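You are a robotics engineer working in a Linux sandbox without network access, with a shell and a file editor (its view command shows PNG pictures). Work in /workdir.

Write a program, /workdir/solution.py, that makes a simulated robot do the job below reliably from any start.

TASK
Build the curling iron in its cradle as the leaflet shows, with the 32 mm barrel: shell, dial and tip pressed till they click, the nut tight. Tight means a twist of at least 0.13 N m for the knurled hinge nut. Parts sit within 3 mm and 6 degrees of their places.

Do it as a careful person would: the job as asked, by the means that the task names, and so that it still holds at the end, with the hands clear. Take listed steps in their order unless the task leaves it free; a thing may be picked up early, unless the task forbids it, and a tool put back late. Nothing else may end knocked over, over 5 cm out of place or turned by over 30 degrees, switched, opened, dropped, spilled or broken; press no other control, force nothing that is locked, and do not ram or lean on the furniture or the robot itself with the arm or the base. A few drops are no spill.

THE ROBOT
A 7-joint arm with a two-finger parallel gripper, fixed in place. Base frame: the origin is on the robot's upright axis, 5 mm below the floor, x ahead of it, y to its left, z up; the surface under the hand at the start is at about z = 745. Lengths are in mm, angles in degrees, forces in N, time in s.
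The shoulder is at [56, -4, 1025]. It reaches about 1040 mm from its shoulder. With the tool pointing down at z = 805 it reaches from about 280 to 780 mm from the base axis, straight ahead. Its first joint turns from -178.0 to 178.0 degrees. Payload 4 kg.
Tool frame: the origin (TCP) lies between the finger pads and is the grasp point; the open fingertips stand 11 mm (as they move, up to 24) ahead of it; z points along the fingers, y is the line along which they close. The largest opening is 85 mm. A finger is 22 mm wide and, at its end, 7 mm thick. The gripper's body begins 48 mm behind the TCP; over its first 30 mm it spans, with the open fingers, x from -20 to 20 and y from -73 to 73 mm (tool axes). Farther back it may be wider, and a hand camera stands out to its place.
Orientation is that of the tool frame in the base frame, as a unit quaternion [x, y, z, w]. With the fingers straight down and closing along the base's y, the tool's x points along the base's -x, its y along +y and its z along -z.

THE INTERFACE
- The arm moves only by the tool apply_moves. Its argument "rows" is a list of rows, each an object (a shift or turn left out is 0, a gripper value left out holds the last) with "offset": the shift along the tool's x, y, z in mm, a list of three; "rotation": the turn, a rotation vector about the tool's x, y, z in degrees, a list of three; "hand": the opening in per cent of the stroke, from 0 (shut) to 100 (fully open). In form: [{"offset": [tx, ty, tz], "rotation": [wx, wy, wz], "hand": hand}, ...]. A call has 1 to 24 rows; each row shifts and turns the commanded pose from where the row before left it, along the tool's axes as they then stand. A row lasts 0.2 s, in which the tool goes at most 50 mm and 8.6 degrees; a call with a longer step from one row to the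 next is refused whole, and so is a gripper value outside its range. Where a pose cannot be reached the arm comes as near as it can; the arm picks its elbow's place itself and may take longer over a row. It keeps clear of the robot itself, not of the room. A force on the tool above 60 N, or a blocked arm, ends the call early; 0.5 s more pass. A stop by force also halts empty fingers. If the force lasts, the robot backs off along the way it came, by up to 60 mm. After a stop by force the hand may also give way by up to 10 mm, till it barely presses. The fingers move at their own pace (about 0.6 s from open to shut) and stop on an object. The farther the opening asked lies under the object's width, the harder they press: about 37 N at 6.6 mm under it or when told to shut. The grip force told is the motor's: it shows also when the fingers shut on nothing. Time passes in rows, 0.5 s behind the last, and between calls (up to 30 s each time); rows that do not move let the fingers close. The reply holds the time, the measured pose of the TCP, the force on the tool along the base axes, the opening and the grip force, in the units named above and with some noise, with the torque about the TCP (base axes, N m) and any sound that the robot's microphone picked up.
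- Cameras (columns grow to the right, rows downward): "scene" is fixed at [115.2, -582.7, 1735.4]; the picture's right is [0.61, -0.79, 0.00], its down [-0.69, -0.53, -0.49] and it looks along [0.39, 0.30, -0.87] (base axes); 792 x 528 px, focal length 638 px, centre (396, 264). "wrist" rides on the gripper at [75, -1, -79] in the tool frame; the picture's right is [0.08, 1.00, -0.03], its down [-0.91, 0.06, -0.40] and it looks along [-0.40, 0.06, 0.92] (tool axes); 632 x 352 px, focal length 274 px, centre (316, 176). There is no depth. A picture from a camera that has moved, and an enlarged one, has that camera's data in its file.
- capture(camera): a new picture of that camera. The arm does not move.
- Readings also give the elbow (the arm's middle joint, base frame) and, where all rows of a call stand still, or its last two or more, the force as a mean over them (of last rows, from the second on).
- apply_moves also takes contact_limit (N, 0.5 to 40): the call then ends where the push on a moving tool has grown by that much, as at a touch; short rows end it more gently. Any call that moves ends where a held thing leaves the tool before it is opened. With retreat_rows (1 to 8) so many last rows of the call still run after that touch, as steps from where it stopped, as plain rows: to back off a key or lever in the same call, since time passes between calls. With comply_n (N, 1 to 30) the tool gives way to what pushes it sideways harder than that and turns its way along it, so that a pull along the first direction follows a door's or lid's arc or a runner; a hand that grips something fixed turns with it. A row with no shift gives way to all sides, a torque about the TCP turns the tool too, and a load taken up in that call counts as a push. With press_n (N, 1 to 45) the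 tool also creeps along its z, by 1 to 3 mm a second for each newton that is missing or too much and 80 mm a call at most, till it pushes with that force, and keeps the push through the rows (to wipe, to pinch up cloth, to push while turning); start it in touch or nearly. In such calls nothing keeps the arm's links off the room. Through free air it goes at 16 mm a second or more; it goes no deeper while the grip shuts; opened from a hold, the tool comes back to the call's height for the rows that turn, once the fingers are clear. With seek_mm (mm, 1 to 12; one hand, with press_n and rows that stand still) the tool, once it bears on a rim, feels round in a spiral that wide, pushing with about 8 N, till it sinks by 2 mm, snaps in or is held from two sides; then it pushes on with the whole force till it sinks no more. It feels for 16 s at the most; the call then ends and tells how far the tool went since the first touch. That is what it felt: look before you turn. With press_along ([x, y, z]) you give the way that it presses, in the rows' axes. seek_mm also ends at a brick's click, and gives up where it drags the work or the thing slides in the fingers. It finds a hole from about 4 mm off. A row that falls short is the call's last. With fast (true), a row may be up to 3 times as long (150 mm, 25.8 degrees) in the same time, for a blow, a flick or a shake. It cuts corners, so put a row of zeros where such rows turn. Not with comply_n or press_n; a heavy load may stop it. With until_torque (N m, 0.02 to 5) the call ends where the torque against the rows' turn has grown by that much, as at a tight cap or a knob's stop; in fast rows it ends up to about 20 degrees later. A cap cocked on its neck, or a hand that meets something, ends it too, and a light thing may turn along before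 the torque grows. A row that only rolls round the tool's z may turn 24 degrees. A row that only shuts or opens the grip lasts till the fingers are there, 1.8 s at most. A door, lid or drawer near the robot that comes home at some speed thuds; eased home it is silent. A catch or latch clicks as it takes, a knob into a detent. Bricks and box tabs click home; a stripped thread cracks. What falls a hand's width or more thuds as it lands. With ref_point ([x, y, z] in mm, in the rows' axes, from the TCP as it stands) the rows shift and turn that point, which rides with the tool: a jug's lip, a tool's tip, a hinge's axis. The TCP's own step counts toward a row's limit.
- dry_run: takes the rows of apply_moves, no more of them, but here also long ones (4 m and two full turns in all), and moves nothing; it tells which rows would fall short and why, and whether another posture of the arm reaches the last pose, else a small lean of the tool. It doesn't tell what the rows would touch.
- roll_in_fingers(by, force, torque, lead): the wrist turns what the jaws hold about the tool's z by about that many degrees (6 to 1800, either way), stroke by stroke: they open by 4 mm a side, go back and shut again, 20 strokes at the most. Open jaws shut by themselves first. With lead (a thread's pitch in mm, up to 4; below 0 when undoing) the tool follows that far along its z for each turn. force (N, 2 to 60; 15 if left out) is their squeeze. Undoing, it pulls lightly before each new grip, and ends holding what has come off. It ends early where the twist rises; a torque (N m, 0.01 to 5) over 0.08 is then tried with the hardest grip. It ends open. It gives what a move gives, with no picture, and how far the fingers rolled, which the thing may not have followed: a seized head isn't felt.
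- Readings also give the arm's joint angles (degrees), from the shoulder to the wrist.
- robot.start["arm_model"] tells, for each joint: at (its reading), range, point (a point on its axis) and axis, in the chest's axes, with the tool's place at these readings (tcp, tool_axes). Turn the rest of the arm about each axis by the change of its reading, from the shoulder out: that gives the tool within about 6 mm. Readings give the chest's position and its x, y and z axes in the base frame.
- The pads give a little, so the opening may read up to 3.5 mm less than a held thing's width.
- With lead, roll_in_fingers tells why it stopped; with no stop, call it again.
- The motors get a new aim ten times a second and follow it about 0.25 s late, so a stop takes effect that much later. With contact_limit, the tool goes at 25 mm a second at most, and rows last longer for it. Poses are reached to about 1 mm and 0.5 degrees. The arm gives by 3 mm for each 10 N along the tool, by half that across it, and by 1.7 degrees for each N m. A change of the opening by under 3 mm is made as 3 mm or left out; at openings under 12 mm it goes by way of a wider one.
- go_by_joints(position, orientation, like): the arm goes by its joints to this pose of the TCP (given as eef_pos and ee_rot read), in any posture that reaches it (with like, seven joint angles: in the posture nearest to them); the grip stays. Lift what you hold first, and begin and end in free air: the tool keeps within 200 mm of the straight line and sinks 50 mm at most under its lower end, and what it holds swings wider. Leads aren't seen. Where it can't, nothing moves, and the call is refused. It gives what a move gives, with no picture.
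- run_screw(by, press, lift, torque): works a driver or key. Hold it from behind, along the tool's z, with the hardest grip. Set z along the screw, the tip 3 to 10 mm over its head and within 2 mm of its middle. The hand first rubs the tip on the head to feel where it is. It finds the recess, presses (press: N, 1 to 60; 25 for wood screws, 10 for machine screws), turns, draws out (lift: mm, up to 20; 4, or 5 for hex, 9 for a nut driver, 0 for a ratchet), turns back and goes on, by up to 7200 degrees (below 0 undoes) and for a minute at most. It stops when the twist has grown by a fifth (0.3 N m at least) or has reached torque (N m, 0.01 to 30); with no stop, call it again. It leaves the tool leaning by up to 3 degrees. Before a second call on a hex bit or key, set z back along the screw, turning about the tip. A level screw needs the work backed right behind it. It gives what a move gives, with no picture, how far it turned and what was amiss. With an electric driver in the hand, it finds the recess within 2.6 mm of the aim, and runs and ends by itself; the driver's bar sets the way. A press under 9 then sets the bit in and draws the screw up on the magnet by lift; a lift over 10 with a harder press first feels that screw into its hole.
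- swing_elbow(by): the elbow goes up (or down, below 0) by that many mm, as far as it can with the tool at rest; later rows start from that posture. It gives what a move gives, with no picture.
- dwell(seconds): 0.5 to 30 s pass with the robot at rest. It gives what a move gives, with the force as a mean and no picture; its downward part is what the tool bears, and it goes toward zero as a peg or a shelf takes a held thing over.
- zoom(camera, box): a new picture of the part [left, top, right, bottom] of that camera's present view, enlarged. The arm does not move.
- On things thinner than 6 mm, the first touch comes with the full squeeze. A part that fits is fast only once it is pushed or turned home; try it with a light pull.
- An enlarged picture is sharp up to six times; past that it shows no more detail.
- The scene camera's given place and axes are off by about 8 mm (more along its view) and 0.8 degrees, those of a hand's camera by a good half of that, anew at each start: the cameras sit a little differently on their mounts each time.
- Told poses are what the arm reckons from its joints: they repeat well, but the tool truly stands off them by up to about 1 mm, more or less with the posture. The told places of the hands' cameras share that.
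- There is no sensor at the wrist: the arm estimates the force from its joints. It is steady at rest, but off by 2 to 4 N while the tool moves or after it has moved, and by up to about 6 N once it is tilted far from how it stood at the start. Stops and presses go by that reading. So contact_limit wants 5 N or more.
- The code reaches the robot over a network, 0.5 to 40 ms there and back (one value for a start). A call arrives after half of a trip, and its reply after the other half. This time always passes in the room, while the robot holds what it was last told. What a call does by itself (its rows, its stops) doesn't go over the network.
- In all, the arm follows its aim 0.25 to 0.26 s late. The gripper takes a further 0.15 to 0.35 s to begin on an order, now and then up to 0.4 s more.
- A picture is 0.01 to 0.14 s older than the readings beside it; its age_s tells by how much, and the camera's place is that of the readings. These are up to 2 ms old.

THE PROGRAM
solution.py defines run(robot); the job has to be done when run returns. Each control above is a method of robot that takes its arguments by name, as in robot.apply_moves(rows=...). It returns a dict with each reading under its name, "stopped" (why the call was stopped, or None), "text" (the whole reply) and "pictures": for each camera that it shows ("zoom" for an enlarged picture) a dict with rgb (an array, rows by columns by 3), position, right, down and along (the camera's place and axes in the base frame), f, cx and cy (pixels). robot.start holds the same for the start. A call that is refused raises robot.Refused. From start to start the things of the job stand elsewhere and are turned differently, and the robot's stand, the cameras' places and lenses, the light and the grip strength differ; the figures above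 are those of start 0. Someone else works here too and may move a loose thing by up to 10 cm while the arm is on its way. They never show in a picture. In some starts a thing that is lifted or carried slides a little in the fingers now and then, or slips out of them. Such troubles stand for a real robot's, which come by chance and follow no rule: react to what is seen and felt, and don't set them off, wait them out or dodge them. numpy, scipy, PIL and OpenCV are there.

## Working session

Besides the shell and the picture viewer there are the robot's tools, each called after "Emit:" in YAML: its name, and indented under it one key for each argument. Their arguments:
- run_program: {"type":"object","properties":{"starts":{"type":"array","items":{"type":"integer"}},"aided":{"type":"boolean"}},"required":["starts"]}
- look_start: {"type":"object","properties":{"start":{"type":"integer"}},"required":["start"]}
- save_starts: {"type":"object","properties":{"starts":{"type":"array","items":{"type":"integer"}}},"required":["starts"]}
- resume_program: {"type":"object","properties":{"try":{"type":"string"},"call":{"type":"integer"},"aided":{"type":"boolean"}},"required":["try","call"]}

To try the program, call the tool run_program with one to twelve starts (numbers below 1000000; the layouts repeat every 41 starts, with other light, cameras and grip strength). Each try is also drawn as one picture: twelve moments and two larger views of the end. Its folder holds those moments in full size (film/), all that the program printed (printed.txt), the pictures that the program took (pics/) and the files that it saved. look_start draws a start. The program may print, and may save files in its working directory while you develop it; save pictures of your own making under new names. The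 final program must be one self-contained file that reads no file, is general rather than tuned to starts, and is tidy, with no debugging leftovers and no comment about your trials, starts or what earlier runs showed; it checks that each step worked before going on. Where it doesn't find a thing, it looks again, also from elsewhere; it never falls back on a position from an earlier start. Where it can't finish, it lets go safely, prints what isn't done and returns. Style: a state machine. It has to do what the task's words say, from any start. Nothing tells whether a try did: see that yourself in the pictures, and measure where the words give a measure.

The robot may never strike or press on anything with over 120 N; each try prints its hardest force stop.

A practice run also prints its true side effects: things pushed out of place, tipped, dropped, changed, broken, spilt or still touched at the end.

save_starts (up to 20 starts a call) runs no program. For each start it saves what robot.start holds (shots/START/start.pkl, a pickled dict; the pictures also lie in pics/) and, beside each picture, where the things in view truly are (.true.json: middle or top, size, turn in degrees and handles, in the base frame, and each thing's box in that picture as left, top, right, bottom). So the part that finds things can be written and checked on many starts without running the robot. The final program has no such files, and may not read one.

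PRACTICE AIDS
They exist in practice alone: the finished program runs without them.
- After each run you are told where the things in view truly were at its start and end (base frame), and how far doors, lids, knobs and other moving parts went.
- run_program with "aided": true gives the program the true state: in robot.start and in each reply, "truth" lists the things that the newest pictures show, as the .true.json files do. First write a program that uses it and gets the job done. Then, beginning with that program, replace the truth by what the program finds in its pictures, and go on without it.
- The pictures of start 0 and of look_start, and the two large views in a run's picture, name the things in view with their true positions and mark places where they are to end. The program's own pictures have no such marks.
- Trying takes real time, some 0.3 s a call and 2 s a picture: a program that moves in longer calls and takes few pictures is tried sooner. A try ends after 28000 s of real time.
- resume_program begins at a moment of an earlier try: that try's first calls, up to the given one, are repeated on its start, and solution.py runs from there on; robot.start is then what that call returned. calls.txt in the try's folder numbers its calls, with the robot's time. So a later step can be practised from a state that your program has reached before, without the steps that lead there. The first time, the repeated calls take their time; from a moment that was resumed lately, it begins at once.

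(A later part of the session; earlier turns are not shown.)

View /workdir/tmp/a.png

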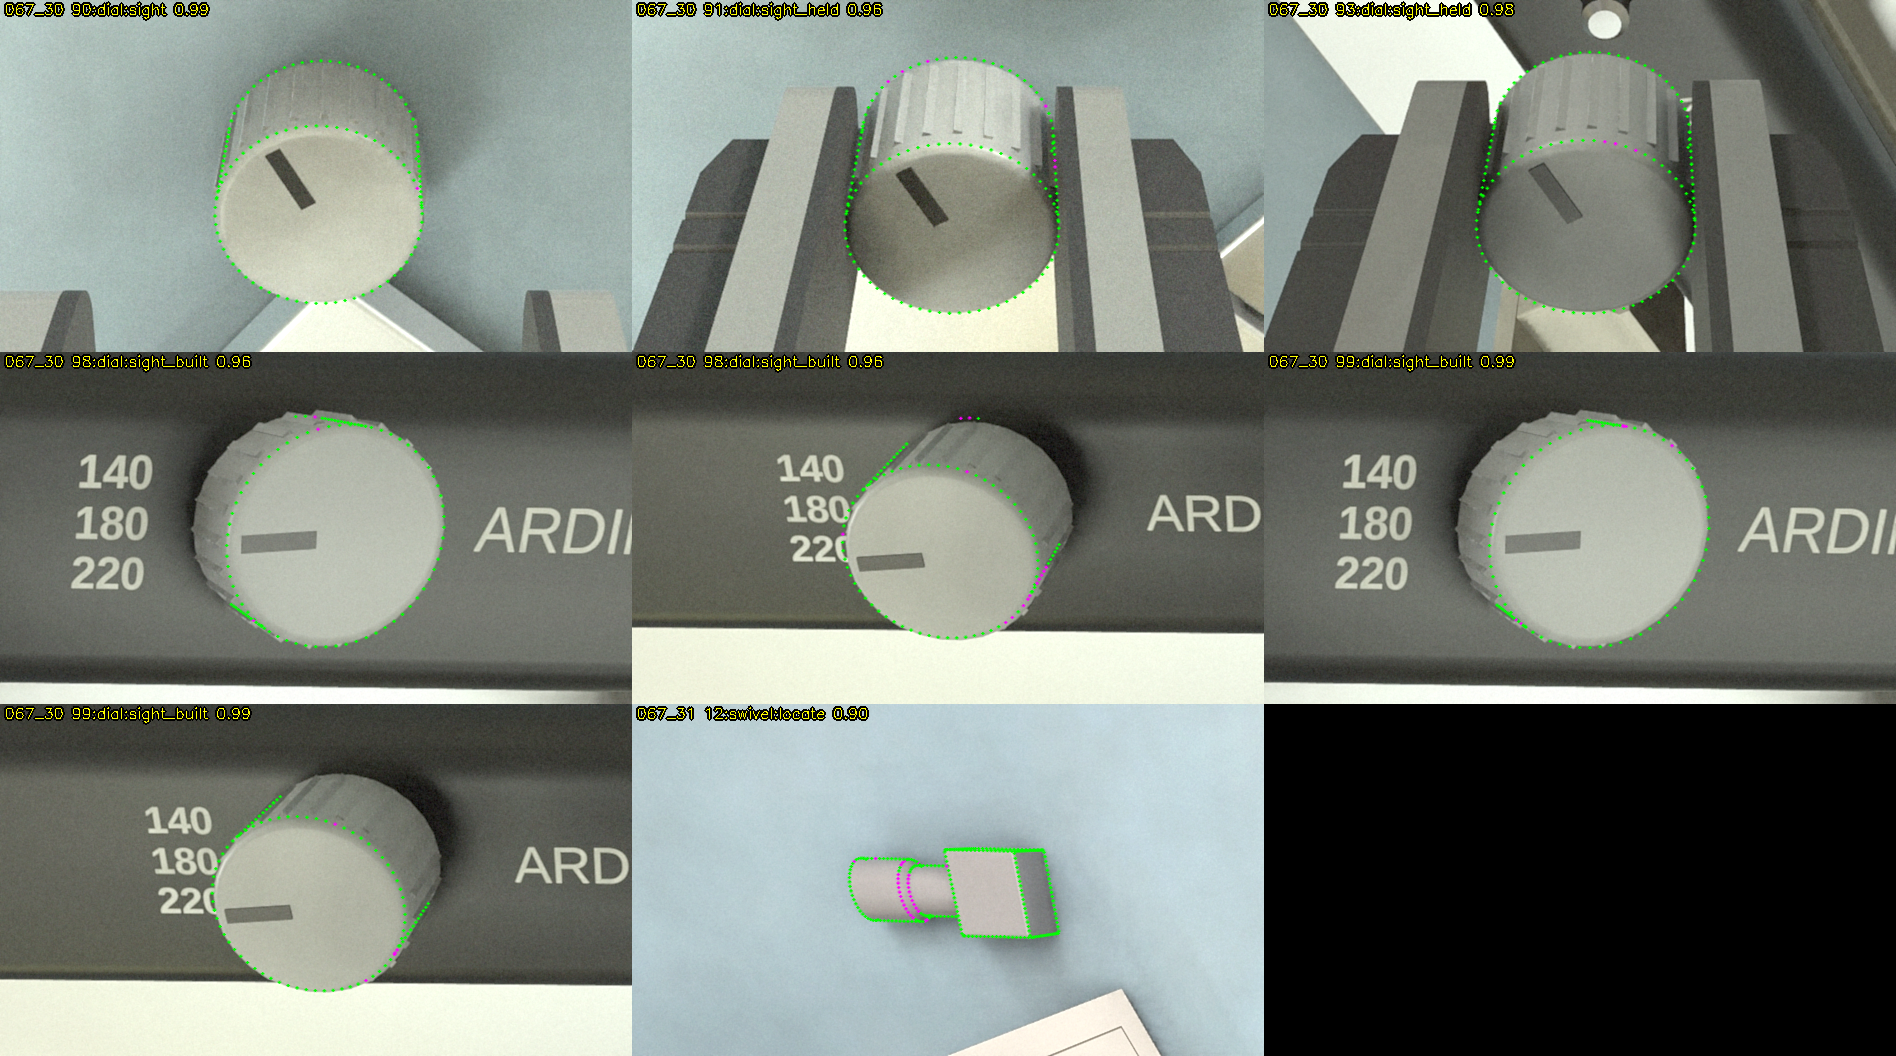

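```bash
cd /workdir && wc -l src/*.py && cat build.sh && cat src/job.py
```

```text
   197 src/arm.py
    93 src/dev.py
   168 src/find.py
    96 src/head.py
   630 src/job.py
   144 src/models.py
   155 src/parts.py
   193 src/plan.py
   338 src/vision.py
  2014 total
#!/bin/sh
cd /workdir/src && cat head.py vision.py models.py find.py parts.py arm.py plan.py job.py "$@" > ../solution.py

# ---------------------------------------------------------------- the job

NUT_TORQUE = .26    # N m; twice what counts as tight, since the arm only estimates it
PATIENCE = 7        # setbacks with one part before the job is given up


class Job:
    """A state machine: each state is a method that returns the next state, or raises Trouble."""

    def __init__(self, robot):
        self.arm = Arm(robot)
        self.bench = Bench(self.arm.kinematics)
        self.todo = list(STEPS)
        self.overview = []      # the newest shots of the whole table
        self.side = 1           # which way round the camera looked for them
        self.grasp = None       # how the part is, or is to be, taken
        self.held = None        # the pose of the held part in the tool frame
        self.goal = None        # the tool's pose at which the part is gripped, or is in its seat
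        self.last_seen = self.arm.pose      # where to begin looking for a part that is gone
        self.failed = []        # grasps that went wrong
        self.missed = []        # poses at which the part wasn't, on a closer look
        self.setbacks = 0
        self.faults = set()     # parts that were put in, but are not as they should be

    @property
    def part(self):
        return self.todo[0]

    def next_part(self):
        self.todo.pop(0)
        self.setbacks, self.missed = 0, []

    def forget_part(self):
        self.last_seen = self.bench.at.pop(self.part)
        self.missed.append(self.last_seen)

    def run(self):
        state = self.find_cradle
        while state:
            try:
                state = state()
            except Exception as trouble:    # also a refused call; nothing may leave a part hanging in the fingers
                print(f'{state.__name__}: {trouble}')
                self.setbacks += 1
                state = None if state == self.finish else self.recover if self.setbacks < PATIENCE + 3 else self.finish
        undone = ', '.join(part.name for part in STEPS if part in (*self.faults, *self.todo))
        print(f'Not done: {undone}.' if undone else 'The curling iron is built.')

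    # ------------------------------------------------------------ moving and looking

    def load(self):
        """What rides with the tool, as (shape, pose in the tool frame)."""
        hand = [(hand_shape(round(self.arm.gap)), np.eye(4))]
        return hand if self.held is None else hand + [(self.part.shape, self.held)]

    def travel(self, T):
        """Go to a pose over all that is in the way; gently, if something is held."""
        arm = self.arm
        for path in self.bench.route(arm.aim, T, self.load()):
            if self.held is not None:
                path = [S for A, B in zip([arm.aim, *path], path) for S in straight(A, B, 22, 8)]
            if norm(change(arm.aim, path[-1])) > 1:
                arm.follow(path)
        arm.raise_elbow()

    def behind(self, shots, thing):
        """These shots, with all that may hide the thing in them."""
        hand, *held = [(shape, self.arm.pose @ T) for shape, T in self.load()]
        for shot in shots:
            shot.hiders = [hand] + (held if thing in self.bench.at else []) + self.bench.others(thing, COLUMN)
        return shots

    def close_ups(self, thing, T, margin=6, piece=None):
        return self.behind(self.arm.shots(apply(T, (piece or thing.shape).cloud), margin), thing)

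    def overlook(self, radius, azimuth):
        """A picture from high above, with the camera looking sideways."""
        self.travel(self.arm.kinematics.from_polar((radius, azimuth, self.bench.table + 380, 90 * self.side, 0, 0)))
        return self.arm.shot()

    def survey(self):
        """Pictures of the whole table, from the other side each time."""
        self.side = -self.side
        self.arm.shut()
        self.overview = [self.overlook(560, azimuth + 8 * self.side) for azimuth in range(65, -101, -15)]

    def chart(self, shots, corner=(-180, -1020), size=(1224, 1728)):
        for shot in shots:
            shot.cam = shot.told @ self.arm.camera_fix
            shot.hiders[1:] = [(LEAFLET.shape, self.bench.at[LEAFLET])] if LEAFLET in self.bench.at else []
        return Chart(shots, self.bench.table, self.bench.outline, corner, size)

    def chart_cradle(self, shots, height=0):
        plate = apply(self.bench.at[CRADLE], CRADLE.shape.hull[4:8])
        return Chart(shots, plate[0, 2] + height, np.float32(plate[:, :2]), plate.mean(0)[:2] - 210, (420, 420))

    def spot(self, *things):
        """Find large things in the pictures of the whole table."""
        bench = self.bench
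        bench.at.pop(LEAFLET, None)
        chart = self.chart(self.overview, (100, -900), (900, 1260))
        for thing in things:
            found = chart.candidates(thing, bench.others(thing))[:4]
            shares = [fit_alone(chart.view_of(thing, T), thing.shape, T).share + .1 * (T is found[0]) for T in found]
            if max(shares, default=0) < .55:
                raise Trouble(f'the {thing.name} is not in sight')
            bench.at[thing] = found[np.argmax(shares)]

    def locate(self, thing, chart, face=np.eye(4)):
        """Look at the likeliest places of a thing in enlarged pictures, and give the best fit."""
        best, taken = Fit(None, 0, 0, None), self.bench.others(thing)
        for T in chart.candidates(thing, taken, face)[:3]:
            view = chart.view_of(thing, T)
            if best.share < thing.sure and view.shows(apply(T, thing.shape.cloud)).any():
                self.travel(view.hiders[0][1])
                fit = match(self.close_ups(thing, T, 35 if len(thing.flips) > 1 else 15), thing, thing.variants(T))
                doubt = .15 * sum([tilt(fit.pose) > 20, self.bench.inland([fit.pose[:3, 3]]) < 0,
                                   self.bench.room(thing.shape, fit.pose, thing, LEAFLET) < -4,
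                                   *(norm((fit.pose - K)[:3, 3]) < 6 for K in self.missed)])
                if fit.share - doubt > best.share and not covered(thing, fit.pose, taken):
                    best = fit._replace(share=fit.share - doubt)
        return best

    def track_down(self, thing, chart):
        """The best fit of a thing that may lie on any face, on the table or on the plate of the cradle."""
        best = Fit(None, 0, 0, None)
        for ground, face in product((chart, self.chart_cradle(chart.shots)), (np.eye(4), *thing.tumbled)):
            if best.share < thing.sure:
                best = max(best, self.locate(thing, ground, face), key=lambda fit: fit.share)
        return best

    def note(self, thing, fit):
        """Take a fit for the thing's place if it is good enough to be worth a closer look."""
        if fit.share > thing.sure - .22:
            self.bench.at[thing] = fit.pose

    def sight(self, poses):
        """Measure the part where it was last seen. Tells whether it lies there, in one of these poses."""
        part = self.part
        shots = self.close_ups(part, poses[0])
        fit = match(shots, part, poses)
        if fit.share > part.sure:
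            self.bench.at[part] = by_pointer(shots[0], fit.pose) if part is DIAL and tilt(fit.pose) < 20 else fit.pose
        return fit.share > part.sure

    def sight_cradle(self):
        """Measure the cradle from this posture of the arm, and with it all that is built so far."""
        at = self.bench.at
        fit = refine(self.behind([self.arm.shot()], CRADLE), CRADLE.shape, at[CRADLE], (.7, .7, .5, 0, 0, .1))
        shift = fit.pose @ inv(at[CRADLE])
        for thing in [CRADLE, *(part for part in STEPS if part not in self.todo)]:
            at[thing] = shift @ at[thing]

    def sight_host(self):
        """Measure what the held part goes onto."""
        part, T = self.part, self.bench.at[self.part.host]
        shape = part.peg or part.host.shape
        shots = self.close_ups(part.host, T, piece=part.peg)
        fit = refine(shots, shape, search(shots, shape, T, part.play), part.play)
        if fit.share > .7:
            self.bench.at[part.host] = fit.pose

    def sight_held(self):
        """Measure the part in the fingers. Tells how far it has slid there, as six numbers in the tool frame."""
        part = self.part
        shots, tool = self.close_ups(part, self.arm.pose @ self.held), self.arm.pose
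        for shot in shots:
            shot.cam = shots[-1].cam
        T, pads, (roll, pitch), spin = tool @ self.held, tool @ flat(z=18), part.sag, .2 * (not part.round)
        fit = refine(shots, part.shape, T, (1, .3, 0, roll, pitch, spin), pads)
        T = search(shots, part.shape, T, (6, 0, 6, 24 * roll, 6, 0), pads)
        loose = refine(shots, part.shape, T, (3, .3, 3, 6 * roll, 3, spin), pads, widths=(2, 1.2, .6, .3))
        slid = np.zeros(6)
        if loose.share > fit.share + .08:
            fit, slid = loose, change(tool @ self.held, loose.pose, pads)
        if fit.share < .5:
            raise Trouble(f'the {part.name} does not lie in the fingers as it should')
        self.held = inv(tool) @ (by_pointer(shots[0], fit.pose) if part is DIAL else fit.pose)
        return slid

    def from_two_sides(self, part, T):
        """The fit of a part that lies on the cradle within a few mm and degrees of this pose."""
        at, local, shots = self.bench.at, inv(self.bench.at[CRADLE]) @ T, []
        outward = np.sign(at[CRADLE][:3, 1] @ (at[CRADLE][:3, 3] - self.arm.kinematics.column))
        middle = apply(local, part.shape.cloud)[:, 0].mean()
        for x, y in ((-50, -62), (50, -12)):
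            self.travel(at[CRADLE] @ down((middle + x, y * outward, 130), 90 * outward))
            if not shots:
                self.sight_cradle()
            shots += self.close_ups(part, T)
        T, turn = at[CRADLE] @ local, 250 / norm(part.shape.hull).max()
        starts = [T, search(shots, part.shape, T, (3, 3, 6, 0, turn, 0))]
        return max((refine(shots, part.shape, T, (3, 3, 3, 1, 3, 2 * (not part.round))) for T in starts),
                   key=lambda fit: fit.share)

    def sight_built(self, part, leeway=1):
        """Measure a part that is put in. Tells whether it is in its place, and whether it lies flush."""
        fit = self.from_two_sides(part, self.seat(part))
        at, seat = self.bench.at, self.seat(part)
        off, d = apply(fit.pose, part.shape.hull) - apply(seat, part.shape.hull), change(seat, fit.pose)
        placed = fit.share > part.sure - .1 and norm(off.mean(0)) < 3.3 * leeway and norm(d[3:]) < 6 * leeway
        flush = placed and off[:, 2].max() < 2 and abs(d[4]) < 3
        at[part] = moved(seat, seat, d * (1, 1, 0, 0, 0, 1)) if placed else fit.pose
        return placed, flush

    def press_down(self, part, force):
        """Press on a part that is put in, with the shut fingers. A light touch also draws it to its seat's middle."""
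        arm = self.arm
        arm.shut()
        above = raised(self.seat(part) @ down(part.top, 180), fingertips(0) + 14)
        self.travel(above)
        arm.line(raised(above, -18), step=1.6, contact_limit=6)
        if force > 6:
            arm.push(-Z, force)
        else:
            arm.line(flat(*1.5 * (self.seat(part) - self.bench.at[part])[:2, 3]) @ arm.aim, step=.5)
        arm.line(raised(above, 30), step=9)

    def prop_boot(self):
        """Wedge the shut fingers under the swivel's boot, lift it, and let it down level."""
        arm, bench = self.arm, self.bench
        for yaw in (0, -15, 15, -30, 30):
            end = self.seat(SWIVEL) @ flat(41, yaw=yaw)
            under = end @ down((-3, 0, -5), 180, 40) @ flat(-11, 0, -fingertips(0))
            beside, above = (moved(under, end, (x, 0, z, 0, 0, 0)) for x, z in ((7, 0), (32, 28)))
            if bench.reaches(under, above, raised(above, 60)) and bench.room(hand_shape(0), beside, SWIVEL) > 0:
                self.travel(above)
                if arm.line(beside, step=6, contact_limit=8):
                    arm.line(under, step=1.5, contact_limit=6)
                    for T, step in ((raised(arm.aim, 5), 1), (arm.aim, .3), (beside, .3)):
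                        arm.line(T, step=step)
                arm.line(above, step=6)
                return

    def make_sit(self, part):
        """Look at a part that is put in, and press it down where it stands proud. Tells whether it is in its place."""
        placed, flush = self.sight_built(part, 1.6 if part is CLAMP else 1)     # the nut is going to level the clamp
        for force in (6, 6) if part is SWIVEL else (15, 35):
            off = change(self.seat(part), self.bench.at[part])
            if part.top and norm(off[:2]) < 3 and (not flush or part is SWIVEL and off[0] > .4):
                self.press_down(part, force)
                placed, flush = self.sight_built(part)
        return placed

    def seat(self, part):
        return self.bench.at[part.host] @ pose(part.seat)

    def goal_for(self, held):
        """The tool's pose with the part in its seat; button and nut go in with the camera toward the tip."""
        seat = self.seat(self.part)
        if self.part in (BUTTON, NUT):
            seat = seat @ flat(yaw=180 - heading(inv(held)[:, 0]))
        return seat @ inv(held)

    def drawback(self, grasp):
        """What speaks against a grasp: that it went wrong before, or that the arm can't put the part in with it."""
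        cost = 30 * sum(grasp is other for other in self.failed)
        if grasp.final:
            goal = self.goal_for(inv(grasp.tool))
            above = raised(goal, 70)
            cost += 60 * (self.bench.room(hand_shape(grasp.opening), above) < 14 or not self.bench.reaches(goal, above))
        return cost

    @property
    def way(self):
        return self.bench.at[self.part.host][:3, :3] @ self.part.way

    def short_of_goal(self, distance):
        return pose(-distance * self.way) @ self.goal

    @property
    def missing(self):
        """How far the held part still is from its seat."""
        return (self.goal - self.arm.pose)[:3, 3] @ self.way

    @property
    def astray(self):
        """How far the tool is to the side of its way to the goal."""
        return (self.arm.pose - self.short_of_goal(self.missing))[:3, 3]

    @property
    def clicked(self):
        return 'snap' in self.arm.heard

    # ------------------------------------------------------------ states

    def find_cradle(self):
        arm, bench, k = self.arm, self.bench, self.arm.kinematics
        arm.line(raised(arm.aim, bench.table + 350 - arm.aim[2, 3]))
        arm.jump(k.from_polar((470, -20, bench.table + 350, -30, 0, 0)))
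        self.survey()
        self.spot(CRADLE, LEAFLET)
< truncated lines 307-323 >
...table, bench.at[CRADLE] = fix, T[2, 3], T
        arm.shut()
        return self.take_stock

    def take_stock(self):
        bench = self.bench
        self.spot(LEAFLET)
        bench.outline = table_outline(self.overview, bench.at[CRADLE])
        chart = self.chart(self.overview)
        for thing in PLAINEST_FIRST:
            self.note(thing, self.locate(thing, chart))
        missing = [thing for thing in PLAINEST_FIRST if thing not in bench.at]
        if missing:
            self.survey()
            chart = self.chart(self.overview)
        for thing in missing:
            self.note(thing, self.track_down(thing, chart))
        self.todo[-1:-1] = [spare for spare in SPARES
                            if spare in bench.at and bench.off_lane(spare, bench.at[spare]) < 2]
        return self.approach

    def look_for_part(self):
        """Look round the place where the part was last, then over the whole table."""
        last = self.last_seen
        radius, azimuth, *_ = self.arm.kinematics.polar(down(last[:3, 3], 0))
        self.arm.shut()
        shots = [self.overlook(np.clip(radius, 350, 560), azimuth + turn * self.side) for turn in (-10, 5, 20)]
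        fit = self.track_down(self.part, self.chart(shots, last[:2, 3] - 300, (600, 600)))
        if fit.share < self.part.sure:
            self.survey()
            fit = max(fit, self.track_down(self.part, self.chart(self.overview)), key=lambda fit: fit.share)
        self.note(self.part, fit)
        return self.approach if fit.share > self.part.sure else self.look_on_work

    def look_on_work(self):
        """A part that fell onto the work may lie at any height there, and askew."""
        bench, part = self.bench, self.part
        shots = []
        for x in (-60, 130):
            self.travel(bench.at[CRADLE] @ down((x, -40, 190), 90))
            shots += self.behind([self.arm.shot()], part)
        charts = [self.chart_cradle(shots, height) for height in range(6, 50, 8)]
        poses = [T for chart in charts for T in chart.candidates(part, bench.others(part), count=3)[:1]]
        fits = [fit for T in poses for fit in match_perched(shots, part, T)]
        fits.sort(key=lambda fit: -fit.share ** 3 * fit.count)
        for T in [fit.pose for fit in fits[:2]] + ([self.seat(part)] if part.host else []):
            fit = self.from_two_sides(part, T)
            if fit.share > part.sure + .05 and fit.count > 60:
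                bench.at[part] = fit.pose
                break
        if part not in bench.at:
            raise Trouble(f'the {part.name} is not in sight')
        return self.approach

    def approach(self):
        arm, bench, part = self.arm, self.bench, self.part
        if part not in bench.at:
            return self.look_for_part
        self.grasp = bench.grasp(part, bench.at[part], drawback=self.drawback)
        if not self.grasp:
            self.forget_part()
            raise Trouble(f'the {part.name} cannot be reached')
        arm.open(self.grasp.opening)
        self.goal = bench.at[part] @ self.grasp.tool
        self.travel(backed(self.goal, 90))
        for near in (False, True):
            before = bench.at[part]
            if near:
                arm.line(backed(self.goal, 35), contact_limit=12)
            there = self.sight([before] if near else part.variants(before))
            if not there or norm(change(before, bench.at[part])[3:]) > 12:
                arm.line(backed(self.goal, 90))
                if there and self.setbacks < PATIENCE:
                    self.setbacks += .25
                    return self.approach
                self.forget_part()
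                raise Trouble(f'the {part.name} is no longer where it was')
            self.goal = bench.at[part] @ self.grasp.tool
        return self.take

    def take(self):
        arm, part, grasp = self.arm, self.part, self.grasp
        arm.settle(backed(self.goal, 30), self.goal[:3, 2])
        free = arm.line(self.goal, contact_limit=10) or norm((self.goal - arm.pose)[:3, 3]) < 2
        if free:
            arm.shut()
        under, over = (3, 2) if grasp.final else (grasp.width / 2, 15)
        if not free or not -under < arm.gap - grasp.width < over:
            self.failed.append(grasp)
            arm.open(grasp.opening)
            arm.line(backed(self.goal, 60))
            raise Trouble(f'the fingers did not get hold of the {part.name}')
        T = moved(self.bench.at.pop(part), pose(apply(self.goal, 12 * Z)), (0, 0, 0, 0, 0, grasp.askew / 2))
        off = change(arm.pose, self.goal)
        self.held = pose(off[:3] * (1, 0, 1)) @ inv(self.goal) @ T
        if part in SPARES:
            return self.shift_aside
        arm.line(raised(arm.aim, 25), step=13)
        return self.carry if grasp.final and self.sits_well(self.sight_held()) else self.set_down

    def sits_well(self, slid):
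        """Whether a part that slid so far in the fingers can still be put in."""
        return not slid.any() or self.part is not NUT and norm(slid[:3]) < 4 and norm(slid[3:]) < 6

    def shift_aside(self):
        """Slide a spare barrel out of the tip's lane, by no more than it takes."""
        arm, bench, spare = self.arm, self.bench, self.part
        tool, load = arm.aim, [(spare.shape, self.held), (hand_shape(self.grasp.opening), np.eye(4))]
        for distance, direction in product(range(6, 40, 3), range(0, 360, 15)):
            T = pose(distance * rot(direction * Z)[:, 0]) @ arm.aim
            if (bench.off_lane(spare, T @ self.held) > 6 and bench.reaches(T)
                    and all(bench.room(shape, T @ K) > 3 for shape, K in load)):
                tool = T
                break
        bench.at[spare], self.held = tool @ self.held, None
        self.next_part()
        try:
            arm.line(raised(tool, 1), step=4, contact_limit=20)
        finally:
            arm.open(self.grasp.opening)
            arm.line(backed(arm.aim, 70), step=20)
        return self.approach

    def set_down(self):
        """Put the part on a free place of the table, to take it afresh."""
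        arm, bench, part = self.arm, self.bench, self.part
        T = bench.free_place(part, self.held, arm.aim, self.grasp)
        tool = T @ inv(self.held)
        self.travel(raised(tool, 20))
        arm.line(raised(tool, -3), step=3, contact_limit=7)
        arm.open(self.grasp.opening)
        self.last_seen, self.held = T, None
        if tilt(T) < 1 and not self.grasp.askew:
            bench.at[part] = T
        arm.line(backed(arm.aim, 60), step=12)
        self.setbacks += .5
        return self.inspect if self.setbacks < PATIENCE else self.finish

    def carry(self):
        self.goal = self.goal_for(self.held)
        self.travel(raised(self.short_of_goal(self.part.entry), 30 if self.part is TIP else 18))
        if not self.sits_well(self.sight_held()):
            raise Trouble(f'the {self.part.name} slid in the fingers')
        self.sight_cradle()
        if self.part.play:
            self.sight_host()
        self.goal = self.goal_for(self.held)
        return self.insert

    def insert(self):
        """Ease the part in; where it bears on a rim, lift it and try again a little to the side and turned."""
        arm, part = self.arm, self.part
        grid = np.array(list(product(np.arange(-2.4, 2.5, .2), repeat=2))) @ across(self.way)
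        chance, turns, clear = np.exp(-norm(grid) / .6), cycle((0, 1, -1, 0, 2, -2)), part.entry
        arm.heard = ''
        for attempt in range(1, 25):
            spot, turn = grid[chance.argmax()], next(turns) * part.slack * (clear < 20)
            start = moved(self.short_of_goal(clear), self.seat(part), (0, 0, 0, 0, 0, turn))
            arm.settle(pose(spot) @ start, self.way)
            arm.line(pose((clear + 4 - part.rest) * self.way) @ arm.aim, step=1.2, contact_limit=6)
            if part.rest + .8 < self.missing < part.snug:
                arm.push(self.way, 11)
            if self.missing < part.rest + 1.6:
                return getattr(self, part.fastening)
            if self.missing < clear - 7:
                chance = np.exp(-norm(grid - spot) / .6)
            for tried, weight in ((self.astray, .85), (spot, .5)):
                chance *= 1 - weight * np.exp(-(norm(grid - tried) / .5) ** 4)
            clear = self.missing + 2.5
            arm.line(pose(-2.5 * self.way) @ arm.aim)
            if attempt % 4 == 2 and self.sight_held().any():
                self.goal, chance = self.goal_for(self.held), np.exp(-norm(grid) / .6)
                clear = self.missing + 1
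        arm.line(pose((self.missing - part.entry - 3) * self.way) @ arm.aim, step=3)
        raise Trouble(f'the {part.name} does not go in')

    def twist(self):
        """Work the button down its tight pin, turning it to and fro."""
        arm, pin = self.arm, self.goal @ self.held
        for _ in range(14):
            start, before, advance = arm.aim, self.missing, 1.5 * self.way - .5 * self.astray
            turns = enumerate((8, 16, 8, 0, -8, -16, -8, 0), 1)
            path = [pose(advance * i / 8) @ moved(start, pin, (0, 0, 0, 0, 0, turn)) for i, turn in turns]
            if not arm.follow(path, contact_limit=40) or self.missing < -.8 or before - .15 < self.missing < .3:
                break
        return self.release

    def press(self):
        for force in self.part.forces:
            if not self.clicked:
                self.arm.push(self.way, force)
        if self.part is not TIP:
            return self.release
        if not self.clicked:
            self.arm.line(self.short_of_goal(TIP.entry + 3), step=3)
            raise Trouble('the tip does not click')
        return self.straighten

    def straighten(self):
        """Swing the barrel, which the nut drags along a little, back into line by its tip."""
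        at = self.bench.at
        aside = (inv(at[CRADLE]) @ self.arm.pose @ self.held)[1, 3]
        swing = moved(np.eye(4), at[BARREL], (0, 0, 0, 0, 0, np.degrees(aside / -TIP.seat[0])))
        self.arm.line(swing @ self.arm.pose, step=1)
        self.goal, at[BARREL] = swing @ self.goal, swing @ at[BARREL]
        return self.release

    def lay(self):
        """Lower the clamp. It rolls in the fingers unfelt if its ring has caught on the stud, so look first."""
        self.sight_held()
        ring = apply(self.goal @ self.held, (0, 0, 0)) - self.seat(CLAMP)[:3, 3]
        if ring[2] > 2.8:
            self.arm.line(raised(self.arm.aim, 25), step=5)
            raise Trouble('the ring of the clamp missed the stud')
        self.arm.line(pose((self.missing + 2) * self.way) @ self.arm.aim, step=1.2, contact_limit=6)
        return self.release

    def screw(self):
        """Turn the nut till fresh grips with the full twist move it no farther; the pads may creep a little.

        The hand tends to ride up as it rolls, so it is set back onto the nut between the rounds.
        """
        arm, stalls = self.arm, 0
        height, stud = self.missing, (arm.pose @ self.held)[:2, 3]
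        for _ in range(12):
            reply = arm.call('roll_in_fingers', by=540, force=20, torque=NUT_TORQUE, lead=1)
            arm.aim, height = arm.pose, max(.5, height - reply['fingers rolled'] / 360)
            if 'torque asked for' in (reply['stopped'] or ''):
                stalls += (reply['fingers rolled'] < 10) + (reply['fingers rolled'] < 45)
            if stalls >= 2:
                break
            arm.open(self.grasp.opening)
            arm.line(down((*stud, self.goal[2, 3] + height), heading(arm.aim[:, 0])), step=2, contact_limit=8)
        else:
            self.faults.add(NUT)
        return self.release

    def let_go(self):
        arm = self.arm
        arm.line(arm.pose, step=3)
        arm.open(self.grasp.width + 8)
        self.bench.at[self.part], self.held = self.goal @ self.held, None
        arm.line(raised(arm.aim, 25), step=9)
        arm.line(raised(arm.aim, 35))

    def release(self):
        self.let_go()
        return self.check

    def check(self):
        """See that the part sits, or has clicked; if not, press it down from above.

        A loose part that won't sit is taken afresh. One that may be fast is left, as the whole iron would come along.
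        """
        part = self.part
        self.arm.shut()
        if part.fastening == 'press':
            for force in (30, 40):
                if not self.clicked:
                    self.press_down(part, force)
            done, fast = self.clicked, self.sight_built(part)[1]
        else:
            done, fast = self.make_sit(part), part is NUT and NUT not in self.faults
        if not done and not fast:
            self.faults.discard(part)
            raise Trouble(f'the {part.name} does not sit as it should')
        if not done:
            self.faults.add(part)
        self.next_part()
        return self.inspect

    def inspect(self):
        """Before the shell is closed, and at the end, see that earlier parts have not shifted."""
        if not self.todo:
            self.faults |= {part for part in (UPPER, BARREL, CLAMP, TIP) if not self.sight_built(part)[0]}
            return self.level_swivel
        if self.part is UPPER:
            self.faults = {part for part in (BOARD, SWIVEL) if not self.make_sit(part)}
            self.bench.at[BOARD] = self.seat(BOARD)     # where the upper shell is going to hold it
        return self.approach

    def level_swivel(self):
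        """The swivel tips toward its heavy boot as the iron is worked on, so it is set level last of all."""
        placed, flush = self.sight_built(SWIVEL)
        for _ in range(3):
            if not flush:
                self.prop_boot()
                placed, flush = self.sight_built(SWIVEL)
        if not placed:
            self.faults.add(SWIVEL)
        return self.finish

    def recover(self):
        """After trouble: put down what is held, and look afresh."""
        arm = self.arm
        if self.held is not None:
            arm.rest()
            if arm.gap > self.grasp.width / 2:
                return self.set_down
            self.held, self.last_seen = None, arm.pose @ self.held
        if self.todo and self.part in SPARES and self.setbacks > 2:
            self.next_part()
        if self.setbacks >= PATIENCE or not self.todo:
            return self.finish
        if self.bench.outline is None:
            return self.find_cradle
        return self.approach

    def finish(self):
        """Draw back from the work. What is still held is first lowered till it rests."""
        arm = self.arm
        if self.held is not None:
            arm.line(raised(arm.aim, self.bench.table - arm.aim[2, 3]), step=4, contact_limit=7)
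            self.goal = arm.pose
            self.let_go()
        radius, azimuth, _, spin, _, _ = arm.kinematics.polar(arm.aim)
        self.travel(arm.kinematics.from_polar((420, azimuth, self.bench.table + 300, np.clip(spin, -120, 120), 0, 0)))


def run(robot):
    Job(robot).run()
```

```bash
cd /workdir && sed -n 300,326p src/job.py && cat src/arm.py src/plan.py
```

```text
        middle = apply(bench.at[CRADLE], (30, -25, 130))
        azimuth = heading(middle - arm.kinematics.column)
        arm.open(85)
        shots = []
        for spin, pitch in ((-145, 0), (-90, 22), (-90, -22), (-30, 0), (30, 0), (90, 22), (90, -22), (145, 0)):
            self.travel(down(middle, azimuth + spin, pitch))
            shots.append(arm.shot())
        T, fix, share = calibrate(shots, CRADLE.shape, bench.at[CRADLE], arm.camera_fix)
        if share < .7:
            raise Trouble('the cradle is not where it seemed to be')
        arm.camera_fix, bench.table, bench.at[CRADLE] = fix, T[2, 3], T
        arm.shut()
        return self.take_stock

    def take_stock(self):
        bench = self.bench
        self.spot(LEAFLET)
        bench.outline = table_outline(self.overview, bench.at[CRADLE])
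        chart = self.chart(self.overview)
        for thing in PLAINEST_FIRST:
            self.note(thing, self.locate(thing, chart))
        missing = [thing for thing in PLAINEST_FIRST if thing not in bench.at]
        if missing:
            self.survey()
            chart = self.chart(self.overview)
        for thing in missing:
            self.note(thing, self.track_down(thing, chart))

# ---------------------------------------------------------------- the arm

class Trouble(Exception):
    """A step didn't go as it should."""


class Kinematics:
    """The arm's joints, to tell beforehand which poses it reaches with its elbow up."""

    def __init__(self, start):
        model = start['arm_model']
        chest = pose(start['chest position'], np.array(start['chest axes']).T)
        self.at, self.range = np.array(model['at']), np.array(model['range'])
        self.points = apply(chest, model['point'])
        self.axes = np.array(model['axis']) @ chest[:3, :3].T
        self.axes /= norm(self.axes)[:, None]
        self.tool = chest @ pose(model['tcp'], Rotation.from_matrix(np.array(model['tool_axes']).T).as_matrix())
        self.column = self.points[0] * (1, 1, 0)
        self.wrist = (self.tool[:3, 3] - self.points[5]) @ self.tool[:3, 2]

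    def forward(self, joints):
        T, points, axes = np.eye(4), [], []
        for point, axis, turn in zip(self.points, self.axes, joints - self.at):
            points.append(apply(T, point))
            axes.append(T[:3, :3] @ axis)
            R = rot(axis * turn)
            T = T @ pose(point - R @ point, R)
        return T @ self.tool, np.array(points), np.array(axes)

    def joints(self, T):
        """Joint angles for this pose, or None."""
        _, azimuth, _, spin, _, _ = self.polar(T)
        q, ease = np.array([azimuth, 35, 0, 70, 0, 75, spin]), np.array([1, 1, .2, 1, 1, 1, 1])
        for _ in range(40):
            F, points, axes = self.forward(q)
            error = np.r_[T[:3, 3] - F[:3, 3], 5 * rotvec(T[:3, :3] @ F[:3, :3].T)]
            if norm(error) < .2:
                return q
            J = np.vstack([np.cross(axes, F[:3, 3] - points).T, 286 * axes.T])
            step = ease * (J.T @ np.linalg.solve((J * ease) @ J.T + 25 * np.eye(6), error))
            q = q + np.degrees(step) * min(1, .4 / abs(step).max())
        return None

    def spare(self, joints):
        """By how much these angles are within the range that is comfortable to work in."""
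        left = np.minimum(joints - self.range[:, 0], self.range[:, 1] - joints)
        return min(left.min() - 4, (left[6] - 20) / 4, (joints[3] - 22) / 3)

    def polar(self, T):
        """A pose as the wrist's radius and azimuth, the TCP's height, and the hand's spin and two leans."""
        wrist = T[:3, 3] - self.wrist * T[:3, 2] - self.column
        R = rot(-heading(wrist) * Z) @ T[:3, :3] @ rot(180 * X)
        lean = tipping(Z, R[:, 2])
        return np.array([norm(wrist[:2]), heading(wrist), T[2, 3], heading(rot(-lean) @ R[:, 0]), *lean[:2]])

    def from_polar(self, c):
        radius, azimuth, height, spin, *lean = c
        R = rot(azimuth * Z) @ rot((*lean, 0)) @ rot(spin * Z) @ rot(180 * X)
        position = self.column + radius * rot(azimuth * Z)[:, 0] + self.wrist * R[:, 2]
        return pose((*position[:2], height), R)

    def arc(self, A, B):
        """Poses from A to B, a row apart, round the robot's column and within the last joint's range."""
        a, b = self.polar(A), self.polar(B)
        radius, azimuth, height, spin, *lean = b - a
        way = norm([radius, np.radians(azimuth) * (max(a[0], b[0]) + 100), height]) + 5 * norm(lean)
        turn = abs(azimuth + spin) + norm(lean)
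        n = max(1, int(np.ceil(way / 44)), int(np.ceil(turn / 8)))
        return [self.from_polar(a + (b - a) * (i + 1) / n) for i in range(n)]


class Arm:
    """The robot's controls in the base frame. `aim` is the pose that the arm was last told."""

    def __init__(self, robot):
        self.robot, self.heard = robot, ''
        self._read(robot.start)
        self.aim = self.pose
        self.kinematics = Kinematics(robot.start)
        picture = robot.start['pictures']['wrist']
        self.lens = dict(picture, rgb=np.zeros_like(picture['rgb']))
        self.mount, self.camera_fix = inv(self.pose) @ camera_of(picture), np.eye(4)

    def _read(self, reply):
        self.reply, self.at_rest = reply, False
        self.pose = pose(reply['eef_pos'], Rotation.from_quat(reply['ee_rot']).as_matrix())

    def call(self, name, **arguments):
        reply = getattr(self.robot, name)(**arguments)
        if name not in ('capture', 'zoom'):
            self._read(reply)
            self.heard += reply['text']
        return reply

    def rest(self):
        if not self.at_rest:
            self.call('dwell', seconds=.6)
            self.at_rest = True

    @property
    def gap(self):
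        return self.reply['finger_gap']

    def follow(self, poses, **options):
        """Pass through these poses, a row each. Tells whether the arm came to the end without a touch."""
        for i in range(0, len(poses), 24):
            path = [self.aim, *poses[i:i + 24]]
            steps = [change(A, B) for A, B in zip(path, path[1:])]
            rows = [{'offset': d[:3].tolist(), 'rotation': d[3:].tolist()} for d in steps]
            reply = self.call('apply_moves', rows=rows, **options)
            if 'as much as was asked' in (reply['stopped'] or ''):
                self.aim = self._stopped_at(path)
                return False
            if reply['stopped'] or 'out of reach' in reply['text']:
                self.aim = self.pose
                raise Trouble(reply['stopped'] or 'out of reach')
            self.aim = path[-1]
        off = change(self.aim, self.pose)
        if 'contact_limit' not in options:
            self.aim = moved(self.aim, self.aim, off * (.5 if norm(off[:3]) < 1.2 else .9))
        return True

    def _stopped_at(self, path):
        """Where a stop leaves the aim: on a straight path, as far along it as the tool got."""
        start, way = path[0][:3, 3], path[-1][:3, 3] - path[0][:3, 3]
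        if norm(change(path[0], path[-1])[3:]) > 1 or norm(way) < .1:
            return self.pose
        return pose(start + way * ((self.pose[:3, 3] - start) @ way) / (way @ way), path[-1][:3, :3])

    def line(self, T, step=44, **options):
        return self.follow(straight(self.aim, T, step), **options)

    def settle(self, T, way):
        """Go to a pose, and take up what the readings show it to be off across the way."""
        for tolerance in (.25, .3, .35, .4, .5):
            self.line(T)
            if norm(np.cross(way, (T - self.pose)[:3, 3])) < tolerance:
                break

    def push(self, direction, force):
        """Push till the force is reached, and ease off there."""
        return not self.line(pose(direction * (12 + .6 * force)) @ self.aim, step=1.6, contact_limit=force)

    def raise_elbow(self):
        if abs(self.reply['joint angles'][2]) > 28:
            self.call('swing_elbow', by=300)

    def jump(self, T):
        """Go to a pose by the joints, into the posture with the elbow up."""
        self.call('go_by_joints', position=T[:3, 3].tolist(), like=self.kinematics.joints(T).tolist(),
                  orientation=Rotation.from_matrix(T[:3, :3]).as_quat().tolist())
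        self.aim = T

    def open(self, gap):
        self.call('apply_moves', rows=[{'hand': min(100, gap / .85)}])

    def shut(self):
        self.open(0)

    def view(self, T):
        """The empty picture that the hand's camera would have at this pose of the tool."""
        camera = T @ self.mount
        axes = dict(zip(('right', 'down', 'along', 'position'), camera[:3].T))
        return Shot(dict(self.lens, **axes), self.camera_fix, [(hand_shape(round(self.gap)), T)])

    def shot(self, box=None):
        """A picture of the hand's camera, whole or of a box in it. Its data tell the tool's pose best."""
        self.rest()
        if box is None:
            picture = self.call('capture', camera='wrist')['pictures']['wrist']
        else:
            picture = self.call('zoom', camera='wrist', box=[int(b) for b in box])['pictures']['zoom']
        self.pose = camera_of(picture) @ inv(self.mount)
        return Shot(picture, self.camera_fix, [(hand_shape(round(self.gap)), self.pose)])

    def shots(self, points, margin=6, most=3):
        """Enlarged pictures that together show these points, as far as they are in view."""
        view = self.view(self.pose)
        points = np.vstack([points + margin * k * axis for axis in (X, Y) for k in (-1, 1)])
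        uv = view.project(points)
        uv = uv[(uv > -20).all(1) & (uv < view.size + 20).all(1)]
        if not len(uv):
            return []
        uv = np.clip(uv, 0, view.size)
        long_side = np.argmax(np.ptp(uv, axis=0) / view.size)
        count = int(np.clip(np.ceil(2.6 * np.ptp(uv[:, long_side]) / view.size[long_side]), 1, most))
        cuts = np.linspace(uv[:, long_side].min(), uv[:, long_side].max(), count + 1)
        shots = []
        for lo, hi in zip(cuts, cuts[1:]):
            part = uv[(uv[:, long_side] > lo - 8) & (uv[:, long_side] < hi + 8)]
            if len(part):
                size = view.size * np.clip((np.ptp(part, axis=0) / view.size).max(), .2, 1)
                corner = np.clip((part.min(0) + part.max(0) - size) / 2, 0, view.size - size)
                shots.append(self.shot([*corner, *(corner + size)]))
        return shots


# ---------------------------------------------------------------- planning

# A grasp, in the part's frame: the tool's pose, the fingers' gap on the part and before it, whether the part can be
# put in with it, how far the closing fingers may turn it, and what is to point up when it is put back on the table.
Grasp = namedtuple('Grasp', 'tool width opening final askew lands', defaults=(False, 0, Z))


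def backed(T, distance):
    """A tool pose drawn back along the fingers."""
    return T @ flat(z=-distance)


def tool_at(grip, yaw, pitch, roll, opening):
    """The tool's pose with the pads at the grip's point and no corner of a fingertip below it."""
    T = down((*grip.point[:2], 0), yaw, pitch, roll) @ flat(z=10 - fingertips(grip.width))
    corners = list(product((-11, 11), (-opening / 2 - 7, opening / 2 + 7), [fingertips(grip.width)]))
    return raised(T, grip.point[2] - apply(T, corners)[:, 2].min())


@lru_cache(None)
def grasps_of(part):
    """All ways to take a part, with their cost, the best first."""
    options = []
    for rank, grip in enumerate([*part.grips, *part.handles]):
        leans = product((0, 10, 20, 30, 40, 50, -10, -20), (0, -6, 6))
        for (turn, yaw), (pitch, roll), spare in product(enumerate(grip.yaws), leans, (14, 8)):
            askew = 0 if grip.yaws is ANY else (yaw + 45) % 90 - 45
            opening = min(85, round(grip.width + spare + 1.1 * abs(askew)))
            final = rank < len(part.grips) and not pitch and not roll
            cost = (4 * rank + .2 * turn + (14 - spare) + 60 * (not final)
                    + max(pitch, -2 * pitch) + 3 * abs(roll) + abs(askew))
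            options.append((cost, Grasp(tool_at(grip, yaw, pitch, roll, opening), grip.width, opening, final, askew)))
    return sorted(options, key=lambda option: option[0])


@lru_cache(None)
def turning_grasps(part, up):
    """Ways to take a part that lies with this direction up, so that it can be put down nearer to upright.

    The hand leans to one side as it takes the part and to the other as it lets go, with its fingertips just
    clear of the table both times. The last resort is not to turn the part, only to bring it to a better place.
    """
    up, hull, options = np.array(up) / norm(up), part.shape.hull, []
    axes = [np.cross(up, Z) / norm(up[:2])] if up[2] > -.9 else [X, -X]
    if abs(up @ part.axis) > .9:
        axes = [rot(yaw * up) @ across(up)[0] for yaw in range(0, 360, 30)]
    swings, spares = [(*swing, 0, 0) for swing in part.swings], (8,) if part.waist else (14, 6)
    swings += product([0], [0], [0], (0, 25, -25)) if part.waist else product((0, 25, -25), [0], (0, 90), (0, 7, -7))
    for (rank, (lean, turn, yaw, aside)), axis, side, spare in product(enumerate(swings), axes, (1, -1), spares):
        axis = rot(yaw * up) @ axis
        back, lands = rot(lean * axis) @ up, rot(turn * axis) @ up
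        closing = side * (np.cross(axis, back) if part.waist else axis)
        R = np.c_[np.cross(back, closing), closing, -back]
        middle, width = part.waist or ((hull.min(0) + hull.max(0)) / 2, np.ptp(hull @ closing))
        middle, opening = middle + aside * R[:, 0], round(width + spare)
        corners = np.array(list(product((-11, 11), (-opening / 2 - 7, opening / 2 + 7), [0]))) @ R.T + middle
        ways = np.array([up, lands])
        room = (corners @ ways.T).min(0) - (hull @ ways.T).min(0) - (2, .5)
        if part.waist or not turn:
            shift = back * min(room / (ways @ back))
        else:
            shift = np.linalg.pinv(ways) @ room
        grasp = Grasp(backed(pose(middle - shift, R), fingertips(width)), width, opening, lands=lands)
        options.append((2 * rank + 100 * (not turn), grasp))
    return sorted(options, key=lambda option: option[0])


def between(a, A, b, B):
    """How far two shapes at their poses are apart, at least."""
    return min(a.distance(apply(inv(A) @ B, b.cloud)).min(), b.distance(apply(inv(B) @ A, a.cloud)).min())


class Bench:
    """Where the things stand, and where there is room between them."""

    def __init__(self, kinematics):
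        self.kinematics = kinematics
        self.table = 740.
        self.at = {COLUMN: pose(kinematics.column + self.table * Z)}
        self.outline = None

    def inland(self, points):
        """How far these points lie within the table's outline, at least."""
        return min(cv2.pointPolygonTest(self.outline, p[:2], True) for p in points)

    def others(self, *skip):
        return [(thing.shape, T) for thing, T in self.at.items() if thing not in skip]

    def room(self, shape, T, *skip):
        """How far a shape at this pose is from the nearest thing, at least."""
        room = 60.
        mine = apply(T, shape.hull)
        for thing, K in self.at.items():
            local, hull = apply(inv(K), mine), thing.shape.hull
            apart = np.maximum(local.min(0) - hull.max(0), hull.min(0) - local.max(0)).max()
            if thing not in skip and apart - thing.margin < room:
                room = min(room, between(shape, T, thing.shape, K) - thing.margin)
        return room

    def off_lane(self, thing, T):
        """How far a thing at this pose is from the lane, beyond the cradle's end, in which the tip is put on."""
        seat = self.at[CRADLE] @ pose(np.sum([LOWER.seat, BARREL.seat, TIP.seat], 0))
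        grasp = grasps_of(TIP)[0][1]
        load = (TIP.shape, np.eye(4)), (hand_shape(grasp.opening - 6), grasp.tool)
        return min(between(thing.shape, T, shape, seat @ flat(x) @ K) for shape, K in load for x in (0, -TIP.entry))

    def reaches(self, *poses, barely=False):
        """Whether the arm gets to all these poses, with ease or barely, and with its forearm clear of the leaflet."""
        for T in poses:
            joints = self.kinematics.joints(T)
            if joints is None or self.kinematics.spare(joints) < -3 * barely:
                return False
            points = self.kinematics.forward(joints)[1]
            forearm = np.linspace(points[3], points[5], 8)
            if LEAFLET in self.at:
                if LEAFLET.shape.distance(apply(inv(self.at[LEAFLET]), forearm)).min() < 75 - 10 * barely:
                    return False
        return True

    def grasp(self, part, T, limit=np.inf, drawback=lambda grasp: 0):
        """The best way to take a part at this pose, or None. The drawback adds to the cost of each."""
        best, elsewhere = None, self.at.get(part)
        self.at[part] = T
        options = grasps_of(part) if tilt(T) < 50 else []
        if tilt(T) > 20:
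            options = sorted(options + turning_grasps(part, tuple(T[2, :3].round(2))), key=lambda option: option[0])
        for cost, grasp in options:
            if cost >= limit:
                break
            G, hand = T @ grasp.tool, hand_shape(grasp.opening)
            radius, _, _, spin, _, _ = self.kinematics.polar(G)
            if not 235 < radius < 735 or abs(spin) > 165 or apply(G, hand.hull)[:, 2].min() < self.table + 1:
                continue
            room = min(self.room(hand, backed(G, d)) for d in (0, 15, 35, 60, 90))
            cost += 8 * max(0, 6 - room) + 200 * max(0, 1.5 - room) + drawback(grasp)
            if (room > -.5 and cost < limit and self.room(hand, raised(G, 80), part) > 3
                    and self.reaches(G, backed(G, 90), raised(G, 90))):
                best, limit = grasp, cost
        self.at.pop(part) if elsewhere is None else self.at.update({part: elsewhere})
        return best

    def free_place(self, part, held, tool, grasp):
        """A pose on the table, near by, where the held part can be put down and then taken in a better way."""
        now, column = tool @ held, self.kinematics.column
        upright = grasp.lands[2] > .5
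        put = part.resting(now[:3, :3], grasp.lands)
        rest = part.resting(put[:3, :3], Z) if upright else put
        options = []
        for radius, azimuth, turn in product(range(330, 680, 30), range(-110, 70, 4), range(-150, 151, 30)):
            yaw = azimuth - heading(now[:3, 3] - column) + turn
            place = flat(*(column + radius * rot(azimuth * Z)[:, 0])[:2], self.table, yaw)
            options.append((norm((place @ put - now)[:2, 3]) + abs(turn), place))
        options.sort(key=lambda option: option[0])
        for room, (_, place) in product((30, 12), options):
            T, G = place @ put, place @ put @ inv(held)
            if (self.room(part.shape, T) > room and self.room(hand_shape(grasp.opening), G) > room / 2
                    and self.inland(apply(T, part.shape.hull)) > room + 15
                    and self.reaches(G, raised(G, 90), backed(G, 60))
                    and self.grasp(part, place @ rest, limit=15 if upright else 60)):
                return T
        raise Trouble('no free place on the table')

    def route(self, A, B, load):
        """A way from A to B, as low as is safe, in two legs: up and across, and down.

        The load lists (shape, pose in the tool frame).
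        """
        k = self.kinematics
        points = np.vstack([apply(T, shape.hull) for shape, T in load])

        def over(T, height):
            return raised(T, max(0, self.table + height - apply(T, points)[:, 2].min()))

        def drawn_in(T, radius, swing):
            _, azimuth, *rest = k.polar(T)
            return k.from_polar([radius, azimuth + swing, *rest])

        def room(S):
            return min(self.room(shape, S @ T) for shape, T in load)

        for swing, height, radius in product((0, -15, 15), (40, 60, 85, 130, 300), (None, 500, 420, 340)):
            stops = [over(A, height), over(B, height)]
            ends = [(max(room(S), 4) - 3, S[:3, 3]) for S in stops]
            if radius:
                stops[1:1] = [drawn_in(T, radius, swing) for T in stops]
            across = [T for P, Q in zip(stops, stops[1:]) for T in k.arc(P, Q)]
            if self.reaches(*stops, barely=True) and all(
                    room(S) > min(14, *(least + .05 * norm(S[:3, 3] - end) for least, end in ends))
                    for S in [stops[0], *across]):
                return k.arc(A, stops[0]) + across, k.arc(stops[-1], B)
        raise Trouble('no free way')
```

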